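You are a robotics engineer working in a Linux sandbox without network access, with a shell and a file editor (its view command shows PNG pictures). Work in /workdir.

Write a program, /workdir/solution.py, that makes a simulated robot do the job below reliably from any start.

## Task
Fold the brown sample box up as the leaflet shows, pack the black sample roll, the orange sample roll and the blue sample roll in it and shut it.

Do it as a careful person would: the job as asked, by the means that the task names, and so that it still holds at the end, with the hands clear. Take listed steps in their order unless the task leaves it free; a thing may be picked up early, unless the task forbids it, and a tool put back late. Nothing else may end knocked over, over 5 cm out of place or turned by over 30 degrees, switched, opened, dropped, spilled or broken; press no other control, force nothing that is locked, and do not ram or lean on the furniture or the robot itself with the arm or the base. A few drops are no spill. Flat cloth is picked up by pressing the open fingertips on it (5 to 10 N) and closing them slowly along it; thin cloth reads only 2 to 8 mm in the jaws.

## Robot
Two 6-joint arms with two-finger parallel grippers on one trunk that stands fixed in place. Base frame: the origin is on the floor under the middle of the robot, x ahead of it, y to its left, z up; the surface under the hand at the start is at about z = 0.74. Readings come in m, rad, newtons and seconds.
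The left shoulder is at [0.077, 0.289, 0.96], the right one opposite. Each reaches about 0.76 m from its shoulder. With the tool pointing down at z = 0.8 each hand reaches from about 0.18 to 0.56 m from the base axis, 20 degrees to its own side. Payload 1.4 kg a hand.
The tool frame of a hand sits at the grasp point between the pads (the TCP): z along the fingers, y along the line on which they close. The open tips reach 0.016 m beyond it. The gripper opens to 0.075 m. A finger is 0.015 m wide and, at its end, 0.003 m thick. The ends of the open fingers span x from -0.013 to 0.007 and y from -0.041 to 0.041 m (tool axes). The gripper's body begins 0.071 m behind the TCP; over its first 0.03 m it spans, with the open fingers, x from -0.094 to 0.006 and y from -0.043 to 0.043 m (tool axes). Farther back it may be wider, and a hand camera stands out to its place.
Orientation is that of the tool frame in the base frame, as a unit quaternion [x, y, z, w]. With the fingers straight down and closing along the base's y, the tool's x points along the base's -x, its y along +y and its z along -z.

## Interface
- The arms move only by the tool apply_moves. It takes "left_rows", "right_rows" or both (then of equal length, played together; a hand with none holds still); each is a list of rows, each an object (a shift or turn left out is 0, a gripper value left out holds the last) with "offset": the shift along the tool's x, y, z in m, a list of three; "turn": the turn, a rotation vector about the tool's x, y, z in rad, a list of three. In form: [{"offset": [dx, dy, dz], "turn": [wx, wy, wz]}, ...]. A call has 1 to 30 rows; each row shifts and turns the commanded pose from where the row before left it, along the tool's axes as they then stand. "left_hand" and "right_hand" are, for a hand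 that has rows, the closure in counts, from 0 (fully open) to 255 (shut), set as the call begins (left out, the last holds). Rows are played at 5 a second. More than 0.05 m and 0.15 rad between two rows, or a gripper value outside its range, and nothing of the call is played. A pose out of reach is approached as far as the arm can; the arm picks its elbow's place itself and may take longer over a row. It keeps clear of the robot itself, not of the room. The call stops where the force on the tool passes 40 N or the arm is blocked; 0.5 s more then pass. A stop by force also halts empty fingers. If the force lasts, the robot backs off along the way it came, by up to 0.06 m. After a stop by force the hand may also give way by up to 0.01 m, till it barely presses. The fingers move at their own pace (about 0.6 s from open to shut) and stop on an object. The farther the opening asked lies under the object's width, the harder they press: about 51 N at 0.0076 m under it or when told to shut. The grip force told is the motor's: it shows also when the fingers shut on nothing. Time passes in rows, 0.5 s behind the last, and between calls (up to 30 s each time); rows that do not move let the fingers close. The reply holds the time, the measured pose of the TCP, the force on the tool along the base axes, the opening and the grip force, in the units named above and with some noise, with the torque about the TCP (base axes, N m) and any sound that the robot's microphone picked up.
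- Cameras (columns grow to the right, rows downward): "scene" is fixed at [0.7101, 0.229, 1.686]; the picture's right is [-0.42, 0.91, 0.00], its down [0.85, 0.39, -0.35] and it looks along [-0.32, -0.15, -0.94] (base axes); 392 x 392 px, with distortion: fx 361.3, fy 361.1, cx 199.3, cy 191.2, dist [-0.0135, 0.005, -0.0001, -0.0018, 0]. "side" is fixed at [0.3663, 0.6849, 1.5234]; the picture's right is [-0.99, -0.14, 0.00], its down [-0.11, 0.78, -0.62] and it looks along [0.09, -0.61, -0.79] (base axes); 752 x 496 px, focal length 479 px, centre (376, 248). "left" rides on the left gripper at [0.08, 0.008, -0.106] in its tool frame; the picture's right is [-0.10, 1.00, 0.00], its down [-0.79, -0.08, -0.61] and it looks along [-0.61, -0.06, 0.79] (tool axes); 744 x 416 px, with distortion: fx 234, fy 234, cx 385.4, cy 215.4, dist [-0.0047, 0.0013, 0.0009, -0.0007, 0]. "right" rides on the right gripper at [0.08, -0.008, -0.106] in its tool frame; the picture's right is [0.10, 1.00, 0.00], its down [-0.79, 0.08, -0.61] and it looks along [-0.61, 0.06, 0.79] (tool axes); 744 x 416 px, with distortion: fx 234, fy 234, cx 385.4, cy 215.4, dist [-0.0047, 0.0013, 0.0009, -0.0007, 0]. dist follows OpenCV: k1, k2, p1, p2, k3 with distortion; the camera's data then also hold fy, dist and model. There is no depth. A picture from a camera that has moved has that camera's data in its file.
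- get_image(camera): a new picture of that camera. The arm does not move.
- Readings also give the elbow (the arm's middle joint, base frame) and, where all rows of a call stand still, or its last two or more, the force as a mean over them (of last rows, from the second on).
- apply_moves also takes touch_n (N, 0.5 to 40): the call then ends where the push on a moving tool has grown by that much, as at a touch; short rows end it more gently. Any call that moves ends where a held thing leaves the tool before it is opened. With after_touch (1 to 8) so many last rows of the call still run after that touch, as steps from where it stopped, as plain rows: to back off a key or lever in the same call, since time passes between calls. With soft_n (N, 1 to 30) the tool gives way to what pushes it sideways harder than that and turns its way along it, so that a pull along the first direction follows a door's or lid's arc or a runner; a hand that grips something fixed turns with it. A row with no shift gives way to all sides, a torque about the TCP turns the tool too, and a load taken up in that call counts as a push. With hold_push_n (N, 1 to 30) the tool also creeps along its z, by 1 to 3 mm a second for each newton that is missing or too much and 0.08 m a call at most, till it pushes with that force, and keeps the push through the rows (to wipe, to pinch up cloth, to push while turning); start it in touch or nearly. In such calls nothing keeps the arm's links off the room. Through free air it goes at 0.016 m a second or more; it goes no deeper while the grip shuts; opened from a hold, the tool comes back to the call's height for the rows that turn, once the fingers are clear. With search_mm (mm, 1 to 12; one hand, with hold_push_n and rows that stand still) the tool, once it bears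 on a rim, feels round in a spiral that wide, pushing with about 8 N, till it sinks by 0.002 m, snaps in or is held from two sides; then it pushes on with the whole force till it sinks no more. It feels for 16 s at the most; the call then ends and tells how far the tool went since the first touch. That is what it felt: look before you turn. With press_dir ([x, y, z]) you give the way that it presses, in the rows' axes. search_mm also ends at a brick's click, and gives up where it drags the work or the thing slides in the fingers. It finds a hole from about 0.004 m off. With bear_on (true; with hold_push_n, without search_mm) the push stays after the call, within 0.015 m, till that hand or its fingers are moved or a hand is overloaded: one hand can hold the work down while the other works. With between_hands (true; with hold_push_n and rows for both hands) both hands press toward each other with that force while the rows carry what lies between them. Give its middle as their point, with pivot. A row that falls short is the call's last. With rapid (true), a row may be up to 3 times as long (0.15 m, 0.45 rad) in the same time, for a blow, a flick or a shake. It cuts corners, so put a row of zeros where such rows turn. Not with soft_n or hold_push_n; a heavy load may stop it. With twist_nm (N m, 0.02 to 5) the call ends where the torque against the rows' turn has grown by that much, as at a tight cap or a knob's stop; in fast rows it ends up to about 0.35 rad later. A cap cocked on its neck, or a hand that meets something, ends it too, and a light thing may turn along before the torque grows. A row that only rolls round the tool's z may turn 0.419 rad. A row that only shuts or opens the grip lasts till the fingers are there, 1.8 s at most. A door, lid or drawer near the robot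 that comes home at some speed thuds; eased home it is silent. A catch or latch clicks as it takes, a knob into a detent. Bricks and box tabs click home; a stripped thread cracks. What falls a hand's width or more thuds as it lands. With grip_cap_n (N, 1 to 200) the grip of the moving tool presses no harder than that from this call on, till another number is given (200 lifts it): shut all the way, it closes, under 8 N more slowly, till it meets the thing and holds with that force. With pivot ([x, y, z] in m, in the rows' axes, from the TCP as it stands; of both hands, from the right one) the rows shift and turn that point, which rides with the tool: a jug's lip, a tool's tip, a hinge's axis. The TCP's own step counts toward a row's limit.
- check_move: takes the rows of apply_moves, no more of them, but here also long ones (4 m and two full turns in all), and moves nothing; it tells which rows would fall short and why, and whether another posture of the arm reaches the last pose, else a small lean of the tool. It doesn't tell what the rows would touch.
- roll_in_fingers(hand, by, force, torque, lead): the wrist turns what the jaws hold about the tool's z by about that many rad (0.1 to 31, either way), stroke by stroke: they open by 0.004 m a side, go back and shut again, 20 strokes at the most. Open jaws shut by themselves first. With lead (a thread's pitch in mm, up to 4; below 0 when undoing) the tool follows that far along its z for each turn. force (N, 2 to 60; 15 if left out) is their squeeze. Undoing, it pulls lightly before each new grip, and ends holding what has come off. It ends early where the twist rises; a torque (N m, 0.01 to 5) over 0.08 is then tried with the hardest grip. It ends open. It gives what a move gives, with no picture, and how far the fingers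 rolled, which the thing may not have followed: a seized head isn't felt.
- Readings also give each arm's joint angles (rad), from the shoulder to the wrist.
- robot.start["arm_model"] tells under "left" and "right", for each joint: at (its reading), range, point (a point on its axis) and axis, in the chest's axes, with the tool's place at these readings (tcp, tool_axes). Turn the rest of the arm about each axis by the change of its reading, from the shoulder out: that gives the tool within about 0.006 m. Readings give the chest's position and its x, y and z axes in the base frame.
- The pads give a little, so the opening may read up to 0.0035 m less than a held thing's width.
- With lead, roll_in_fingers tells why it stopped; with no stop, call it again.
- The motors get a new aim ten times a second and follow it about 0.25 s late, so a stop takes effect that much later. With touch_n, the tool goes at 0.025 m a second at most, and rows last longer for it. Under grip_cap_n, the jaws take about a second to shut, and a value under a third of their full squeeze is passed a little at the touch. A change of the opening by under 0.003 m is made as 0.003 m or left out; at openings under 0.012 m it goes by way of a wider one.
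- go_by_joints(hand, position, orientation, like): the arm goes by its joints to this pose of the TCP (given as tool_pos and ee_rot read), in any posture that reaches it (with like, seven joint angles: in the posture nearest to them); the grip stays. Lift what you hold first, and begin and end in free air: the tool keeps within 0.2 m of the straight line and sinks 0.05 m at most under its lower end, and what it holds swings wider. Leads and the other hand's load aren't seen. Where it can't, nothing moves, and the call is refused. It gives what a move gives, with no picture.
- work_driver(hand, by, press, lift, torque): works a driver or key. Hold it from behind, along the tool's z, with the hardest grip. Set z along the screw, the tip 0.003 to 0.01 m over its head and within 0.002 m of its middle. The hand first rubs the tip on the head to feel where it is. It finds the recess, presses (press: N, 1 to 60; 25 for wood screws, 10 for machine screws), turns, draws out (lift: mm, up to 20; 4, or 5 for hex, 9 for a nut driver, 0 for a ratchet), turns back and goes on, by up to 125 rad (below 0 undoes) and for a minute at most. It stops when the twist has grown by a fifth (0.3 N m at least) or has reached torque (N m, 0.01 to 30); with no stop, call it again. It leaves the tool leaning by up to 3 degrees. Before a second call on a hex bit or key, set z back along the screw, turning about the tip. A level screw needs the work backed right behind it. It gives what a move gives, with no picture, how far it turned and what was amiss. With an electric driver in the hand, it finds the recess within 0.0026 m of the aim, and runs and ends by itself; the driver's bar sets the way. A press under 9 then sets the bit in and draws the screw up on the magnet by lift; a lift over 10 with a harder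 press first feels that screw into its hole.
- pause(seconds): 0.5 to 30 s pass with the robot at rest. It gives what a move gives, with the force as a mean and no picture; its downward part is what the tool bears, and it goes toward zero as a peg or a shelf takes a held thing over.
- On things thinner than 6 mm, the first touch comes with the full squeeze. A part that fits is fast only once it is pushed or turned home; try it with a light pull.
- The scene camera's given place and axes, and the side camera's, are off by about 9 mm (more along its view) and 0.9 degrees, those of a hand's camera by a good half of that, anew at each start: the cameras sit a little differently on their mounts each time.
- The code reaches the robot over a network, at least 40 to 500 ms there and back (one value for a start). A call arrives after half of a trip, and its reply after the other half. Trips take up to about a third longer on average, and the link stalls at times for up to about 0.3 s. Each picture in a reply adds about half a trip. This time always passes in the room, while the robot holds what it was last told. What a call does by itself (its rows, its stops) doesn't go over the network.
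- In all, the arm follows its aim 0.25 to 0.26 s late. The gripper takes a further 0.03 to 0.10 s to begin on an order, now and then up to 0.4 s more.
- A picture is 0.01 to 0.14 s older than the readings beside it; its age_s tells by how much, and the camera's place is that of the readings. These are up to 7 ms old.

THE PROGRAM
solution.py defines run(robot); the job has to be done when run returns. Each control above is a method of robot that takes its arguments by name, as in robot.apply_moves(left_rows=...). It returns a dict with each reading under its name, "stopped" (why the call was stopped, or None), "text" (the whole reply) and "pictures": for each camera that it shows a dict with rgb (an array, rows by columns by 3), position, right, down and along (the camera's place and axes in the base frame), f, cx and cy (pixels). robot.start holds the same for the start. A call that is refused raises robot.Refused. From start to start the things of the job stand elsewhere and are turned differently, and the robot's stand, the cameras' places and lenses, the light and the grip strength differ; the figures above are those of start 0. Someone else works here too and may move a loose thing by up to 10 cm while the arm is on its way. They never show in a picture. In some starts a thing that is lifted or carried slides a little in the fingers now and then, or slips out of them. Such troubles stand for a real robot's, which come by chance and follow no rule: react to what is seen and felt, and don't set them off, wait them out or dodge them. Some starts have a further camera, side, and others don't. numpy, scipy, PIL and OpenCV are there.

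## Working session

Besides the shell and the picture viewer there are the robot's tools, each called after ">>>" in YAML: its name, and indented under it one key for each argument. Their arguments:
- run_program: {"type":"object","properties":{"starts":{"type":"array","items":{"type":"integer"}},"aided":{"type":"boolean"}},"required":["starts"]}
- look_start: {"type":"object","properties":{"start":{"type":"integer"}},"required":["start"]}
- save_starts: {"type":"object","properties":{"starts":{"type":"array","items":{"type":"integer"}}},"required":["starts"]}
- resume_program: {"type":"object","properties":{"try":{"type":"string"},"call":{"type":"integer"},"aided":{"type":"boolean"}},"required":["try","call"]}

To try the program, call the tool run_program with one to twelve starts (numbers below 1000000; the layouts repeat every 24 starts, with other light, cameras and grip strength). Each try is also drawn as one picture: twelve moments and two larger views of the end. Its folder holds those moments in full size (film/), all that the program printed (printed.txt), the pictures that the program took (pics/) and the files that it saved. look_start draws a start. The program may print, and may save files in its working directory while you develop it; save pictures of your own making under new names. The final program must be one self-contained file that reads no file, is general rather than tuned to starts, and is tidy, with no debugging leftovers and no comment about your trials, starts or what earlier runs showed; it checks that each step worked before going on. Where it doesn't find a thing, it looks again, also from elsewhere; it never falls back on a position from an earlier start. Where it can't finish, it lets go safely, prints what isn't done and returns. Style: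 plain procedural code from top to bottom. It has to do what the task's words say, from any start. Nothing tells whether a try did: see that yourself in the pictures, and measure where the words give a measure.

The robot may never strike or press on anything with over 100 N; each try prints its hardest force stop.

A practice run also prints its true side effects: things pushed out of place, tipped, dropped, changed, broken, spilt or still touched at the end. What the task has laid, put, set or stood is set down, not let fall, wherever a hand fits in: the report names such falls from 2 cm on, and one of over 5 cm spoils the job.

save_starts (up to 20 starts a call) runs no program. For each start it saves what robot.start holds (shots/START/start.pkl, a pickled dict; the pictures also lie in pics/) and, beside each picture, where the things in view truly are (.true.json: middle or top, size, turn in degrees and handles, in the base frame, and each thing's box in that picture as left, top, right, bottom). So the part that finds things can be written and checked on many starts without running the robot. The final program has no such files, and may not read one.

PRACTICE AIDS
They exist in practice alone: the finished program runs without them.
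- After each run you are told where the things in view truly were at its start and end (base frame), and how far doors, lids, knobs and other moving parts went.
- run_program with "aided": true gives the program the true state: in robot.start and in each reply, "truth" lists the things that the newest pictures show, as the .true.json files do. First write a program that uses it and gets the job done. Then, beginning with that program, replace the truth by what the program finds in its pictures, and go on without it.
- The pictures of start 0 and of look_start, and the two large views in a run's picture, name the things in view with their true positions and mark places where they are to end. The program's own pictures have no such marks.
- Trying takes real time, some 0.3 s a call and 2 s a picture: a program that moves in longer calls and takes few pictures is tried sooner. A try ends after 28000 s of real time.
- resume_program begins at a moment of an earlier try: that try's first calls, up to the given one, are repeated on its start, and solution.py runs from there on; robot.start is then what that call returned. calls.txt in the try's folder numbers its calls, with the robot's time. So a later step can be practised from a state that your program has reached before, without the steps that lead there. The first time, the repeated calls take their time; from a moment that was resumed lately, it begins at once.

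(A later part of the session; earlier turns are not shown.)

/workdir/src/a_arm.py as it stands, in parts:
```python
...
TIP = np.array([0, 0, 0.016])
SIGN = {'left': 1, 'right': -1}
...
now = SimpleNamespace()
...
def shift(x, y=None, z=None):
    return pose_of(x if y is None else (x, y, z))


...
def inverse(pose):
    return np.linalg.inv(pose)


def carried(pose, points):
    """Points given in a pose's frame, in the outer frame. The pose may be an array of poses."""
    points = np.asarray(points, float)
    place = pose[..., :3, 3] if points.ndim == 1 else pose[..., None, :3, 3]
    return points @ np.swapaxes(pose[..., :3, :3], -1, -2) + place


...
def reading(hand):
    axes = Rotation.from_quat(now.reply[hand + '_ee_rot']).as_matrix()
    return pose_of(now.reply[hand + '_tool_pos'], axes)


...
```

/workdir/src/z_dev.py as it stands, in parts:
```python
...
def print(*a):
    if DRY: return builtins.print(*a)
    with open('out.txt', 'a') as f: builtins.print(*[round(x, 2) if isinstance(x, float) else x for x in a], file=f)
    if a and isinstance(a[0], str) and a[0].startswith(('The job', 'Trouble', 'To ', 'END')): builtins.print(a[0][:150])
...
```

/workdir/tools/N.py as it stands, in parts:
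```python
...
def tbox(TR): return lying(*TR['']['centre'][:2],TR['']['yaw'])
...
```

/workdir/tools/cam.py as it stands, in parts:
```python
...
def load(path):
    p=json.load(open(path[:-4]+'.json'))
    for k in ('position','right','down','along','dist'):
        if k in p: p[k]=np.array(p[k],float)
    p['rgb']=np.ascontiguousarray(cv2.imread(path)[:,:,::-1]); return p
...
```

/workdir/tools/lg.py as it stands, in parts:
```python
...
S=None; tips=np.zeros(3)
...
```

```bash
cd /workdir; python3 tools/lg.py 69:1 139 158 left LS | cut -c1-150; python3 - <<'E'
exec(open('/workdir/tools/N.py').read())
import os
# slant statistics and side angles by step
for d in sorted(glob.glob('runs/069_*')):
    L=[]
    with open(d+'/looks.pkl','rb') as f:
        while True:
            try: L.append(pickle.load(f))
            except EOFError: break
    out=d[-7:]
    for h in SIGN:
        W=[];Wt=[];D=[]
        for x in L:
            if x[1]!=h or not x[7] or max(x[10])<.75 or x[5]['']['tilt']>1.5 or '' not in x[6]: continue
            B=tbox(x[5]); S=x[9]; w=np.degrees(Rotation.from_matrix(S[:3,:3]@B[:3,:3].T).as_rotvec())
            now.reply=x[4]; T=reading(h)@shift(pickle.loads(x[3])['tips'][h]); W.append(w); Wt.append(T[:3,:3].T@w); p=carried(T,TIP); D.append((p-carried(B@inverse(S),p))*1000)
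        if len(W)>5: out+=f' | {h[0]} n{len(W)} base {np.mean(W,0).round(1)} sd {np.std(W,0).round(1)} tool sd {np.std(Wt,0).round(1)} d sd {np.std(D,0).round(0)}'
    print(out)
E
for s in 2 4 7 11 14 16 18; do echo -n "$s: "; grep -E "== [3456] " runs/069_start$s/out.txt | grep -oE " (LS|RS)[0-9/?]*" | tr -d '\n'; echo; done
```

```text
139 s [-103,340,231] [-8,-1,5] r [-127,338,193] c [-104,342,233] w55 F [1,0,0] B [443,55,6]  
140 s [-103,340,231] [-8,-1,5] r [-127,338,193] c [-104,342,233] w34 F [1,0,1] B [443,55,6]  
141 s [168,46,89] [79,-18,-3] r [158,40,82] c [131,56,85] w34 F [3,-1,-3] B [443,55,6]  
142 s [189,41,91] [78,-19,-9] r [179,36,85] c [168,46,89] w34 F [-11,2,-1] B [443,55,6]  
143 s [153,55,44] [79,-18,1] r [142,44,37] c [168,46,89] w34 F [-24,5,-6] B [443,55,6]  
144 s [146,59,30] [79,-18,3] r [135,47,21] c [168,46,89] w59 F [10,-2,-2] B [443,55,6]  stopped in r
145 s [142,60,26] [79,-18,4] r [130,48,18] c [146,59,30] w34 F [11,-2,-2] B [443,55,6]  
146 s [140,61,25] [79,-18,4] r [129,48,17] c [146,59,30] w34 F [9,-2,-2] B [443,55,6]  
147 s [143,59,38] [79,-18,3] r [132,47,30] c [146,59,30] w75 F [-1,0,0] B [443,55,6]  
148 s [176,62,89] [78,-18,-5] r [165,57,81] c [149,72,81] w75 F [-22,3,-4] B [443,55,6]  
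149 s [176,63,67] [78,-18,-5] r [167,55,59] c [149,72,81] w75 F [9,-2,-1] B [441,55,6]  stopped in r
150 s [169,66,63] [78,-18,-3] r [160,58,55] c [176,63,67] w75 F [-3,0,0] B [441,55,6]  
151 s [167,66,62] [79,-18,-2] r [158,57,53] c [176,63,67] w75 F [4,-1,-1] B [441,55,6]  
152 s [167,66,62] [79,-18,-2] r [158,57,53] c [176,63,67] w75 F [3,0,0] B [441,55,6]  
153 s [186,76,100] [78,-18,-8] r [178,71,90] c [168,80,104] w75 F [-30,3,-4] B [441,55,6]  
154 s [187,79,73] [78,-18,-7] r [182,74,63] c [168,80,104] w75 F [8,-1,-1] B [436,55,5]  stopped in r
155 s [177,80,72] [78,-18,-4] r [172,75,62] c [187,79,73] w75 F [10,0,-1] B [436,55,5]  
156 s [177,80,72] [78,-18,-4] r [172,75,62] c [187,79,73] w75 F [9,0,0] B [436,55,5]  
157 s [177,80,73] [78,-18,-4] r [172,75,63] c [187,79,73] w75 F [9,-2,-1] B [436,55,5]  
158 s [202,90,110] [78,-18,-11] r [197,90,100] c [177,95,115] w75 F [8,0,0] B [436,55,5]  stopped in r
_start1 | l n15 base [-6.1 -0.9  1.6] sd [0.2 0.3 0.3] tool sd [0.3 1.  0.3] d sd [2. 1. 2.]
start11 | l n58 base [-2.1 -1.1 -2.3] sd [1.4 1.8 0.6] tool sd [1.3 1.7 0.9] d sd [5. 6. 6.] | r n28 base [ 0.7 -2.9 -0.3] sd [1.1 1.1 0.5] tool sd [1.4 1.1 0.6] d sd [3. 3. 5.]
start14 | l n62 base [-1.5 -1.2  0.3] sd [1.2 0.6 0.4] tool sd [1.7 1.  0.8] d sd [3. 6. 3.] | r n32 base [0.2 0.1 2.3] sd [0.7 0.9 0.4] tool sd [0.5 0.7 0.4] d sd [3. 3. 2.]
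start16 | l n44 base [-1.9 -1.2  1. ] sd [1.3 0.7 0.5] tool sd [1.7 1.5 1. ] d sd [4. 4. 4.] | r n33 base [ 0.9 -2.5  1.5] sd [0.7 0.5 0.5] tool sd [1.6 0.9 0.7] d sd [2. 3. 2.]
start18 | l n21 base [-0.2 -0.6 -2.3] sd [0.4 0.7 0.5] tool sd [0.5 0.5 0.6] d sd [5. 4. 3.] | r n18 base [ 0.6 -2.8  0.6] sd [0.9 0.7 0.8] tool sd [1.9 1.5 1. ] d sd [6. 5. 5.]
start19 | l n9 base [3.  4.  6.6] sd [1.7 1.8 0.9] tool sd [3.1 1.9 0.7] d sd [6. 4. 3.]
_start2 | l n67 base [-0.6 -0.1  2.3] sd [0.8 1.  0.4] tool sd [0.8 0.6 0.5] d sd [4. 5. 4.] | r n35 base [-1.5 -1.1  1.8] sd [0.5 0.6 0.6] tool sd [0.6 1.  0.4] d sd [5. 3. 4.]
start22 | l n30 base [ 0.4 -1.   2.2] sd [0.5 1.  0.6] tool sd [0.5 0.7 0.3] d sd [3. 3. 1.]
_start4 | l n21 base [0.8 0.4 2.2] sd [0.9 0.8 0.4] tool sd [0.5 0.8 0.4] d sd [5. 4. 2.] | r n15 base [1.2 0.3 0.9] sd [0.7 0.6 0.4] tool sd [0.6 1.2 0.4] d sd [4. 6. 3.]
_start6 | l n49 base [ 1.3  2.5 -2.1] sd [0.5 0.5 0.4] tool sd [0.9 0.4 0.4] d sd [1. 1. 1.]
_start7 | l n51 base [ 1.3 -0.1 -1.2] sd [0.5 0.7 0.5] tool sd [0.6 0.9 0.5] d sd [3. 3. 3.] | r n32 base [ 0.7 -3.1  1.7] sd [0.7 0.5 0.5] tool sd [1.5 1.4 0.8] d sd [3. 3. 3.]
_start9 | l n24 base [-0.2  4.2 -4.5] sd [1.7 1.6 0.7] tool sd [2.2 1.1 0.8] d sd [4. 3. 6.]
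2:  LS89/92 RS89 LS89 RS89 LS89 RS89 LS88 RS89
4:  LS88 RS88 LS87 RS89 LS88 RS89 LS88 RS88
7:  LS87 RS88 LS87 RS89 LS86 RS89 LS86 RS86/88
11:  LS89 RS81/85 LS87 RS82 LS83 RS82 LS82 RS82
14:  LS89 RS88 LS89 RS89 LS88 RS89 LS86 RS88
16:  LS88 RS87 LS87 RS88 LS86 RS88 LS88 RS88
18:  LS88 RS87 LS88 RS88 LS87 RS88 LS73 RS88
```

```bash
cd /workdir && cut -c1-150 runs/069_start11/out.txt | sed -n '/heave_blank LS/,/== 6/p' | grep -E "LS|RS"; echo;  cut -c1-150 runs/069_start18/out.txt | sed -n '/== 5/,/== 6/p'; cut -c1-170 runs/069_start16/out.txt | sed -n '/== 5/,/== 6/p'
```

```text
135 t227  heave_blank LS29/24 RS76/87 BW6/5 box[402,78,9] tilt5 e[-1,2,-2] tip[81,24,26] w2.1 F[-4,2,3]
135 t227  carry_for RS76/87 box[402,78,9] tilt5 e[-1,2,-2] tip[81,24,26] w2.1 F[-4,2,3]
138 t254  overbend RS86 box[403,76,10] tilt3 e[-2,4,-3] tip[82,25,24] w2.1 F[-4,1,0]
142 t260  let_go RS82/84 box[503,123,17] e[0,9,-1] tip[82,44,68] w25.1 F[4,-1,-1]
152 t282  take LS LS39/24 box[507,127,18] e[3,-14,-3] tip[-96,0,16] w2.1 F[-1,0,3]
155 t288  carry_for LS88 box[412,94,57] e[-9,-14,-2] tip[-77,-8,21] w2.1 F[0,-1,0]
167 t331 == 3 fold the side walls up a0 cpu38: LS89 RS81/85 LFE-16/-13 LBE-16 BW3 box[409,92,-2] e[2,-7,-3]
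216 t442 == 4 fold the back ears in a0 cpu43: LS87 RS82 LFE-16/-14 LBE90/93 RBE89/92 BW5 box[417,92,-7] e[-2,14,-1]
227 t465  take LS  box[414,93,-6] e[-7,-20,-3] tip[-84,30,18] w2.1 F[0,0,0]
255 t526  overbend LS83/86 LFE87/142 box[360,2,17] tilt3 e[-4,13,0] tip[-50,-90,19] w2.1 F[4,1,-1]
283 t583 == 5 fold the front ears in a0 cpu50: LS83 RS82 LFE86/83 RFE85/83 LBE90 RBE89 BW5 box[364,1,18] e[0,-4,-2]
294 t606  take LS  box[364,2,19] e[-3,14,-1] tip[-83,-45,18] w2.1 F[1,0,0]
304 t635 == 6 raise the front wall a0 cpu54: LS82 RS82 LFE86 RFE85 LBE90 RBE89 FW30/34 BW5 box[408,86,11] e[3,10,-1]

227 t486 == 5 fold the front ears in a0 cpu40: LS87 RS88 LFE86/84 RFE87/85 LBE90 RBE90 box[383,-21,17] e[-7,-4,-2]
231 t499   LOOK True q[0.61, 0.35, 0.49, 0.57, 0.56]  box[383,-21,17] e[0,9,1] tip[-97,-32,75] w30.3 F[0,0,1]
235 t503   LOOK True q[0.54]  box[383,-21,17] e[-5,8,1] tip[-79,-35,48] w30.3 F[-1,0,1]
238 t508  take LS  box[389,-29,18] e[-11,16,0] tip[-79,-44,39] w2.0 F[-4,3,17]
242 t526  carry_for FW17/28 box[402,26,9] e[-12,29,1] tip[-81,-53,41] w2.0 F[-1,-3,7]
245 t528   LOOK False q[0.48] LS72/86 LBE75/90 FW17/28 box[404,33,10] e[-14,22,0] tip[-84,-32,54] w30.3 F[1,1,-1]
245 t528  let_go LS72/86 LBE75/90 FW17/28 box[404,33,10] e[-14,22,0] tip[-84,-32,54] w30.3 F[1,1,-1]
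249 t538  overlook LBE75/90 box[404,33,10] e[-14,9,2] tip[0,-48,107] w74.5 F[0,0,0]
251 t541  overlook LBE75/90 box[404,33,10] e[-9,14,1] tip[-7,-66,105] w74.5 F[1,1,0]
To raise the front wall did not work at once.
261 t558  take LS LBE75/90 box[403,32,10] e[-12,17,1] tip[-88,-48,16] w2.0 F[0,0,0]
265 t577  carry_for LBE75/90 FW28 box[417,89,9] e[-14,16,1] tip[-86,-45,18] w2.0 F[-1,-3,0]
268 t579  let_go LBE75/90 box[417,89,9] e[-14,17,1] tip[-99,-31,48] w30.3 F[-3,-4,1]
271 t585  overlook LBE75/89 box[417,89,9] e[-8,5,-1] tip[-32,-66,104] w74.8 F[-5,-3,-2]
271 t585 == 6 raise the front wall a1 cpu47: LS73 RS88 LFE85 RFE86 LBE75/89 RBE89/92 FW28/32 box[417,89,9] e[-8,5,-1]
247 t500 == 5 fold the front ears in a0 cpu38: LS86 RS88 LFE86/85 RFE86/83 LBE89/91 RBE89 box[392,-9,14] e[-2,-12,1]
256 t518  take LS  box[392,-9,14] e[-7,13,2] tip[-82,-45,19] w2.0 F[0,-1,1]
260 t536  carry_for FW18/28 box[402,28,9] e[-12,27,1] tip[-81,-56,38] w1.7 F[-5,-7,5]
263 t539  let_go  box[402,28,9] e[-7,14,2] tip[-91,-14,56] w29.6 F[-1,-1,-1]
266 t547  overlook  box[402,28,9] e[-4,8,1] tip[-2,-56,115] w75.1 F[-2,0,0]
266 t547 == 6 raise the front wall a0 cpu41: LS88 RS88 LFE86 RFE85 LBE89 RBE89 FW18/21 BW0/3 box[402,28,9] e[-4,8,1]
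```

```bash
cd /workdir; wc -l src/*; cat mk
```

```text
  312 src/a_arm.py
  124 src/b_box.py
  291 src/c_see.py
  261 src/d_look.py
  359 src/e_fold.py
  123 src/f_front.py
  234 src/g_lid.py
  140 src/h_rolls.py
   92 src/i_run.py
   86 src/z_dev.py
 2022 total
#!/usr/bin/env python3
# ./mk EXP [RUN[:START] STEP]   (EXP: - = overlay only, final = no overlay)
import sys,glob,base64,pickle
src=''.join(open(f).read() for f in sorted(glob.glob('/workdir/src/[a-y]_*.py')))
st=''
if len(sys.argv)>2:
    a=sys.argv[2].split(':'); d=glob.glob(f'/workdir/runs/{int(a[0]):03d}_'+('start'+a[1] if a[1:] else '*'))[0]; S=pickle.load(open(f'{d}/state_{sys.argv[3]}.pkl','rb'))
    st=base64.b64encode(pickle.dumps(S)).decode(); print('resume',d.split('/')[-1],S[0])
if sys.argv[1]!='final':
    src+='\nSTATE=%r\n'%st+open('/workdir/src/z_dev.py').read()
    if sys.argv[1]!='-': src+=open(f'/workdir/exp/{sys.argv[1]}.py').read()
compile(src,'s','exec'); open('/workdir/solution.py','w').write(src)
```

```bash
cd /workdir; cat src/a_arm.py src/b_box.py
```

```text
"""Fold a mailer box from its flat blank, pack three rolls in it and shut it."""
from types import SimpleNamespace

import cv2
import numpy as np
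from scipy import ndimage
from scipy.spatial.transform import Rotation

TABLE = 0.74
X, Y, Z = np.eye(3)
TIP = np.array([0, 0, 0.016])
SIGN = {'left': 1, 'right': -1}
OTHER = {'left': 'right', 'right': 'left'}

now = SimpleNamespace()


class Stuck(Exception):
    """A step of the job cannot be done."""


# ------------------------------------------------------------------ poses, as 4 x 4 matrices

def sin(degrees):
    return np.sin(np.radians(degrees))


def cos(degrees):
    return np.cos(np.radians(degrees))


def heading(degrees):
    return np.array([cos(degrees), sin(degrees), 0])


def pose_of(position, axes=np.eye(3)):
    pose = np.eye(4)
    pose[:3, :3], pose[:3, 3] = axes, position
    return pose


def shift(x, y=None, z=None):
    return pose_of(x if y is None else (x, y, z))


def spin(axis, degrees, about=(0, 0, 0)):
    axes = Rotation.from_rotvec(np.radians(degrees) * np.asarray(axis)).as_matrix()
    return pose_of(about - axes @ about, axes)


def inverse(pose):
    return np.linalg.inv(pose)


def carried(pose, points):
    """Points given in a pose's frame, in the outer frame. The pose may be an array of poses."""
    points = np.asarray(points, float)
    place = pose[..., :3, 3] if points.ndim == 1 else pose[..., None, :3, 3]
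    return points @ np.swapaxes(pose[..., :3, :3], -1, -2) + place


def turn_between(a, b):
    return Rotation.from_matrix(b[:3, :3] @ a[:3, :3].T).as_rotvec()


def blend(a, b, part):
    axes = Rotation.from_rotvec(turn_between(a, b) * part).as_matrix() @ a[:3, :3]
    return pose_of(a[:3, 3] + (b[:3, 3] - a[:3, 3]) * part, axes)


def lying_at(places):
    """Poses flat on the table at these places, which are x, y and yaw."""
    places = np.asarray(places, float)
    poses, yaw = np.tile(np.eye(4), (*places.shape[:-1], 1, 1)), places[..., 2]
    poses[..., 0, 0], poses[..., 0, 1], poses[..., 1, 0], poses[..., 1, 1] = cos(yaw), -sin(yaw), sin(yaw), cos(yaw)
    poses[..., :2, 3], poses[..., 2, 3] = places[..., :2], TABLE
    return poses


def place_of(pose):
    return np.array([pose[0, 3], pose[1, 3], np.degrees(np.arctan2(pose[1, 0], pose[0, 0]))])


def distance(places, place):
    way = places - place
    return np.hypot(way[..., 0], way[..., 1]) + 0.003 * np.abs(way[..., 2])


def grid(*ranges):
    return np.stack(np.meshgrid(*ranges, indexing='ij'), -1).reshape(-1, len(ranges))


def downward(yaw, pitch=0, roll=0):
    """Fingers down, camera looking along yaw. Pitch leads the tips away from the camera, roll to the tool's +y."""
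    return spin(Z, yaw) @ spin(X, roll) @ spin(Y, 180 - pitch)


def leaning(yaw, toward, lean):
    """Fingers down, then the wrist leant toward a heading."""
    return spin(heading(toward + 90), lean) @ downward(yaw)


def tip_at(point, turn, tip=TIP):
    return shift(point) @ turn @ shift(-np.asarray(tip))


# ------------------------------------------------------------------ charts of the table

CELL, MAP_SHAPE, MAP_CORNER = 0.005, (170, 280), np.array([0.05, -0.6])
CELLS = grid(*[MAP_CORNER[i] + CELL * np.arange(MAP_SHAPE[i]) for i in (0, 1)], [TABLE])


def on_map(chart, points):
    cells = np.clip((points[..., :2] - MAP_CORNER) / CELL + 0.5, 0, np.subtract(MAP_SHAPE, 1)).astype(int)
    return chart[cells[..., 0], cells[..., 1]]


def apart(points):
    """How far points are from what stands at the back of the table, which leans away from the robot."""
    return on_map(now.apart, points - 0.36 * X * (points[..., 2:] - TABLE))


# ------------------------------------------------------------------ the arms' reach

JOINT_LOW = np.array([-2.583, -1.536, 0.035, -1.536, 0.035, -2.059])
JOINT_HIGH = np.array([3.019, 2.059, 3.054, 1.536, 3.107, 2.059])
JOINT_STIFFNESS = np.array([80, 80, 80, 10, 10, 10])
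UPPER_ARM, FOREARM, FOREARM_BEND, WRIST_LINK = 0.264, np.hypot(0.245, 0.06), np.arctan2(0.06, 0.245), 0.074
WRIST = np.array([-0.044, 0, -0.1663])
HULL = np.array([(x, y, z) for x in (-0.094, 0.006) for y in (-0.043, 0.043) for z in (-0.071, -0.101)]
                + [(0.095, y, -0.094) for y in (-0.02, 0.02)] + [(-0.052, y, -0.032) for y in (-0.013, 0.013)])
HAND_BALLS = np.array([(0, 0, 0), (-0.02, 0, -0.04), (-0.07, 0, -0.085), (-0.02, 0, -0.085), (0.08, 0, -0.106),
                       (-0.044, 0, -0.13), WRIST])
BALL_SIZES = np.array([0.02, 0.04, 0.05, 0.05, 0.03, 0.05, 0.06, 0.055, 0.05, 0.06])


def arm_base(hand):
    return np.array([0.06, 0.3 * SIGN[hand], 0.96])


def posture(hand, pose):
    """Joint angles for tool poses, the length of arm to spare, and the middles of balls that cover the arm."""
    wrist = carried(pose, WRIST) - arm_base(hand)
    swing = np.arctan2(wrist[..., 1], wrist[..., 0])
    out = np.stack([np.cos(swing), np.sin(swing), 0 * swing], -1)
    axes = pose[..., :3, :3] * [-1, 1, -1]
    along = np.einsum('...i,...ij->...j', out, axes)
    across = np.einsum('...i,...ij->...j', np.cross(Z, out), axes)
    lean = np.arctan2(along[..., 2], axes[..., 2, 2])
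    far = np.hypot(wrist[..., 0], wrist[..., 1]) - 0.02 + WRIST_LINK * np.sin(lean)
    high = wrist[..., 2] + WRIST_LINK * np.cos(lean)
    span = np.hypot(far, high)
    corner = (UPPER_ARM ** 2 + span ** 2 - FOREARM ** 2) / (2 * UPPER_ARM * span)
    shoulder = np.arctan2(far, high) - np.arccos(np.clip(corner, -1, 1))
    elbow_far, elbow_high = UPPER_ARM * np.sin(shoulder), UPPER_ARM * np.cos(shoulder)
    slope = np.arctan2(elbow_high - high, far - elbow_far) + FOREARM_BEND
    sign = SIGN[hand]
    angles = np.stack([-sign * swing, shoulder, slope - shoulder + np.pi / 2, lean - slope + np.pi / 2,
                       np.pi / 2 - sign * np.arcsin(np.clip(across[..., 2], -1, 1)),
                       sign * np.arctan2(across[..., 0], across[..., 1])], -1)
    elbow = arm_base(hand) + out * (elbow_far[..., None] + 0.02) + Z * elbow_high[..., None]
    knuckle = arm_base(hand) + out * (far[..., None] + 0.02) + Z * high[..., None]
    balls = np.concatenate([carried(pose, HAND_BALLS), np.stack([knuckle, (knuckle + elbow) / 2, elbow], -2)], -2)
    return angles, UPPER_ARM + FOREARM - span, balls


def tool_pose(hand, angles):
    swing, shoulder, elbow, lean, side, roll = np.degrees(angles)
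    sign = SIGN[hand]
    return (shift(arm_base(hand)) @ spin(Z, -sign * swing) @ shift(0.02, 0, 0) @ spin(Y, shoulder)
            @ shift(0, 0, UPPER_ARM) @ spin(Y, elbow - 90) @ shift(0.245, 0, 0.06) @ spin(Y, lean - 90)
            @ shift(0, 0, -WRIST_LINK) @ spin(X, sign * (side - 90)) @ spin(Z, sign * roll) @ spin(Y, 180)
            @ shift(-WRIST))


def ease(hand, pose, balls_near=None):
    """How easily the arm stands at these poses: 1 with room all round, under 0 not at all."""
    angles, spare, balls = posture(hand, pose)
    hull, wrist, tip = [carried(pose, part) for part in (HULL, WRIST, TIP)]
    chest = np.minimum(np.maximum(hull[..., 0] - 0.195, hull[..., 2] - 0.95).min(-1),
                       np.maximum(wrist[..., 0] - 0.215, wrist[..., 2] - 0.975))
    lowest = np.minimum(hull[..., 2].min(-1), wrist[..., 2] - 0.07)
    margins = [(np.minimum(angles - JOINT_LOW, JOINT_HIGH - angles).min(-1) - 0.05) / 0.3, (spare - 0.004) / 0.04,
               chest / 0.04, (lowest - TABLE - 0.003) / 0.02, (apart(balls[..., :7, :]) - BALL_SIZES[:7]).min(-1) / 0.02,
               np.where(tip[..., 2] < TABLE, (on_map(now.inside, tip) - 0.012) / 0.02, 1)]
    if balls_near is not None:
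        margins.append(gap_between(balls, balls_near) / 0.03)
    return np.minimum(np.min(margins, 0), 1)


def gap_between(balls, others):
    """Least gap between an arm's balls and others, which are rows of x, y, z and size."""
    between = np.linalg.norm(balls[..., None, :] - others[..., None, :, :3], axis=-1)
    return (between - BALL_SIZES[:, None] - others[..., None, :, 3]).min((-1, -2))


def arm_balls(hand, poses):
    balls = posture(hand, poses)[2]
    return np.concatenate([balls, 0 * balls[..., :1] + BALL_SIZES[:, None]], -1)


def clearance(tools, width, points):
    """Least gap between the gripper, at each of these poses, and the points."""
    x, y, z = np.moveaxis(carried(inverse(tools), points), -1, 0)
    y, up = np.abs(y) - width / 2, TIP[2] - z
    back = 0.0025 + np.maximum(0.18 * up, 0.43 * up - 0.0075)
    finger = np.max([x - 0.007, (-0.005 - up - x) * 0.7, -0.052 - x, -y, y - back, -up, up - 0.09], 0)
    body = np.max([x - 0.008, -0.094 - x, y + width / 2 - 0.045, 0.083 - up], 0)
    camera = np.max([x - 0.1, -x, y + width / 2 - 0.025, 0.1 - up, up - 0.15], 0)
    return np.min([finger, body, camera], 0).min(-1)


def give(hand, pose, point=TIP):
    """Each joint's turn for each newton with which a point of the tool pushes."""
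    angles = posture(hand, pose)[0]
    here = carried(tool_pose(hand, angles), point)
    levers = np.array([carried(tool_pose(hand, angles + nudge), point) - here for nudge in np.eye(6) * 1e-6]) / 1e-6
    return levers / JOINT_STIFFNESS[:, None]


def loaded(hand, pose, force, point=TIP):
    """The command under which the soft arm, standing at pose, pushes with this force."""
    return tool_pose(hand, posture(hand, pose)[0] + give(hand, pose, point) @ force)


# ------------------------------------------------------------------ moving

def reading(hand):
    axes = Rotation.from_quat(now.reply[hand + '_ee_rot']).as_matrix()
    return pose_of(now.reply[hand + '_tool_pos'], axes)


def opening(hand):
    return now.reply[hand + '_opening']


def rows_to(start, goal, step, turn_step):
    turn = start[:3, :3].T @ turn_between(start, goal)
    way = goal[:3, 3] - start[:3, 3]
    count = int(np.ceil(max(np.linalg.norm(way) / step, np.linalg.norm(turn) / turn_step, 1e-6)))
    return [{'offset': (way @ blend(start, goal, i / count)[:3, :3] / count).tolist(),
             'turn': (turn / count).tolist()} for i in range(count)]


def within_reach(hand, pose):
    angles, spare, _ = posture(hand, pose)
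    return min(np.minimum(angles - JOINT_LOW, JOINT_HIGH - angles).min() - 0.02, 10 * spare - 0.01)


def relax(hand):
    """Make the pose at which the tool stands its command."""
    now.command[hand] = reading(hand)
    now.reply = now.robot.go_by_joints(hand=hand, position=list(now.reply[hand + '_tool_pos']),
                                       orientation=list(now.reply[hand + '_ee_rot']),
                                       like=list(now.reply[hand + '_joint angles']))


def play(hand, rows, **options):
    """Play rows. False if they led out of reach; Stuck if the robot stopped them."""
    now.reply = now.robot.apply_moves(**{hand + '_rows': rows}, **options)
    now.clicked |= 'click' in now.reply['text']
    if now.reply['stopped']:
        now.command = {each: reading(each) for each in SIGN}
        raise Stuck(now.reply['stopped'])
    if 'out of reach' in now.reply['text']:
        relax(hand)
        return False
    return True


def move(hand, *poses, step=0.03, turn_step=0.14, **options):
    """Lead the command through these poses, as far as they are within reach."""
    rows, least = [], min(within_reach(hand, now.command[hand]) - 0.01, 0)
    for pose in poses:
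        if within_reach(hand, pose) < least:
            break
        rows += rows_to(now.command[hand], pose, step, turn_step)
        now.command[hand] = pose
    for first in range(0, len(rows), 30):
        if not play(hand, rows[first:first + 30], **options):
            break


def jaws(hand, width, squeeze=200):
    return {hand + '_hand': int(np.clip(round(255 * (1 - width / 0.075)), 0, 255)), 'grip_cap_n': squeeze}


def set_jaws(hand, width, squeeze=200, rows=2):
    play(hand, [{'offset': [0, 0, 0]}] * rows, **jaws(hand, width, squeeze))


def wait(seconds):
    now.reply = now.robot.pause(seconds=seconds)


def trailed(hand, pose, most):
    """The command that should bring the tool to pose if it goes on trailing as now, under a load of most newtons."""
    lag = posture(hand, now.command[hand])[0] - posture(hand, reading(hand))[0]
    force = np.linalg.lstsq(give(hand, pose) * JOINT_STIFFNESS[:, None], lag * JOINT_STIFFNESS, rcond=None)[0]
    return tool_pose(hand, posture(hand, pose)[0] + lag * most / max(np.linalg.norm(force), most))


def correct(hand, pose, most=12):
    for _ in range(2):
        read = reading(hand)
        if np.linalg.norm(pose[:3, 3] - read[:3, 3]) > 0.0012 or np.linalg.norm(turn_between(read, pose)) > 0.015:
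            move(hand, trailed(hand, pose, most), step=0.015)


def settle(hand, pose, most=12):
    move(hand, pose, step=0.018)
    correct(hand, pose, most)


# ------------------------------------------------------------------ the blank
# Its frame lies under the middle of the floor, u (x) to the right side wall and v (y) to the lid.

CARD = 0.003


def mirrored(outline):
    return [(-u, v) for u, v in outline[::-1]]


def both_halves(outline):
    return outline + mirrored(outline)


SIDE = [(.0815, -.0832), (.1198, -.0832), (.1198, .0832), (.0815, .0832)]
FRONT_EAR = [(.085, -.0832), (.085, -.1325), (.1085, -.1325), (.118, -.114), (.118, -.0832)]
BACK_EAR = [(.118, .0832), (.118, .109), (.1085, .1285), (.085, .1285), (.085, .0832)]
WING = [(.077, .1295), (.085, .132), (.093, .138), (.1015, .1505), (.107, .164), (.107, .2697), (.077, .280)]
TAB = [(.029, -.169), (.029, -.172), (.061, -.172), (.061, -.169)]

# panel: the panel it hangs on, a point of its crease, the axis it folds up about, its convex pieces
PANELS = {
    'floor': (None, None, None, [both_halves([(.0815, -.0866), (.0815, .0866)])]),
    'right side': ('floor', (.0815, 0), -Y, [SIDE]),
    'left side': ('floor', (-.0815, 0), Y, [mirrored(SIDE)]),
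    'right front ear': ('right side', (.1, -.0832), -X, [FRONT_EAR]),
    'left front ear': ('left side', (-.1, -.0832), -X, [mirrored(FRONT_EAR)]),
    'right back ear': ('right side', (.1, .0832), X, [BACK_EAR]),
    'left back ear': ('left side', (-.1, .0832), X, [mirrored(BACK_EAR)]),
    'front wall': ('floor', (0, -.0866), -X, [both_halves([(.083, -.1247), (.083, -.0866)])]),
    'wall top': ('front wall', (0, -.1247), -X, [both_halves([(.080, -.1315), (.080, -.1247)])]),
    'inner wall': ('wall top', (0, -.1315), -X, [both_halves([(.076, -.169), (.079, -.1315)]), TAB, mirrored(TAB)]),
    'back wall': ('floor', (0, .0866), X, [both_halves([(.0815, .0866), (.0815, .1244)])]),
    'lid': ('back wall', (0, .1244), X, [both_halves([(.077, .1244), (.077, .2875)])]),
    'lid flap': ('lid', (0, .2875), X, [both_halves([(.072, .2875), (.061, .3175)])]),
    'right lid wing': ('lid', (.077, .2), -Y, [WING]),
    'left lid wing': ('lid', (-.077, .2), Y, [mirrored(WING)]),
}


def frame(panel, folds):
    """Where the folds (degrees by panel) take a panel from its place in the flat blank."""
    parent, crease, axis, _ = PANELS[panel]
    if parent is None:
        return np.eye(4)
    return frame(parent, folds) @ spin(axis, folds.get(panel, 0), np.array([*crease, CARD / 2]))


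NAMES = list(PANELS)
CREASES = np.array([(*(PANELS[panel][1] or (0, 0)), CARD / 2) for panel in NAMES])
AXES = np.array([0 * X, *[PANELS[panel][2] for panel in NAMES[1:]]])


def hangs_on(panel, other):
    return panel is not None and (panel == other or hangs_on(PANELS[panel][0], other))


CARRIES = np.array([[hangs_on(panel, other) for other in NAMES] for panel in NAMES])


def frames(folds):
    """The frames of all panels."""
    poses = np.tile(np.eye(4), (len(NAMES), 1, 1))
    poses[:, :3, :3] = Rotation.from_rotvec(AXES * np.radians([[folds.get(panel, 0)] for panel in NAMES])).as_matrix()
    poses[:, :3, 3] = CREASES - np.einsum('kij,kj->ki', poses[:, :3, :3], CREASES)
    for i, panel in enumerate(NAMES[1:], 1):
        poses[i] = poses[NAMES.index(PANELS[panel][0])] @ poses[i]
    return poses


def draw_blank():
    """The flat blank as a picture of panel numbers, two pixels to the millimetre."""
    plan = np.full((1400, 1400), 255, np.uint8)
    for i, panel in enumerate(NAMES):
        for outline in PANELS[panel][3]:
            cv2.fillConvexPoly(plan, np.int32(np.round(np.array(outline) * 2000 + 700)), i)
    return plan


PLAN = draw_blank()


def panel_at(points):
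    cells = np.clip(points[..., :2] * 2000 + 700.5, 0, 1399).astype(int)
    return PLAN[cells[..., 1], cells[..., 0]]


def trace_rims():
    """Points along all panels' rims: their place, the direction out of the panel, and the panel's number."""
    points, outward, numbers = [], [], []
    for i, panel in enumerate(NAMES):
        for outline in map(np.array, PANELS[panel][3]):
            for a, b in zip(outline, np.roll(outline, -1, 0)):
                count = int(np.linalg.norm(b - a) / 0.005)
                out = np.cross([*(b - a), 0], Z) / np.linalg.norm(b - a)
                points += [(*(a + (b - a) * (k + 0.5) / count), CARD / 2) for k in range(count)]
                outward += [out * np.sign(out[:2] @ (a - outline.mean(0)))] * count
                numbers += [i] * count
    return np.array(points), np.array(outward), np.array(numbers)


RIM, RIM_OUT, RIM_PANEL = trace_rims()
RIM_ALONG = np.cross(RIM_OUT, Z)
FLUTED = (panel_at(RIM + 0.001 * RIM_OUT) == 255) & (np.abs(RIM_OUT[:, 0]) > 0.7)
FACE = np.array([(u, v, CARD / 2) for u in np.arange(-0.114, 0.12, 0.012) for v in np.arange(-0.165, 0.32, 0.012)])
FACE = FACE[panel_at(FACE) < 255]


def on_panels(poses, numbers, points):
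    return np.einsum('nij,nj->ni', poses[numbers, :3, :3], points) + poses[numbers, :3, 3]


def corners(folds, panels=NAMES):
    return np.vstack([carried(frame(panel, folds), [(u, v, CARD / 2) for outline in PANELS[panel][3] for u, v in outline])
                      for panel in panels])


def surface(folds, panels=NAMES):
    """Points on the rims and all over the faces of these panels."""
    points, numbers = np.vstack([RIM, FACE]), np.r_[RIM_PANEL, panel_at(FACE)]
    chosen = np.isin(numbers, [NAMES.index(panel) for panel in panels])
    return on_panels(frames(folds), numbers[chosen], points[chosen])
```

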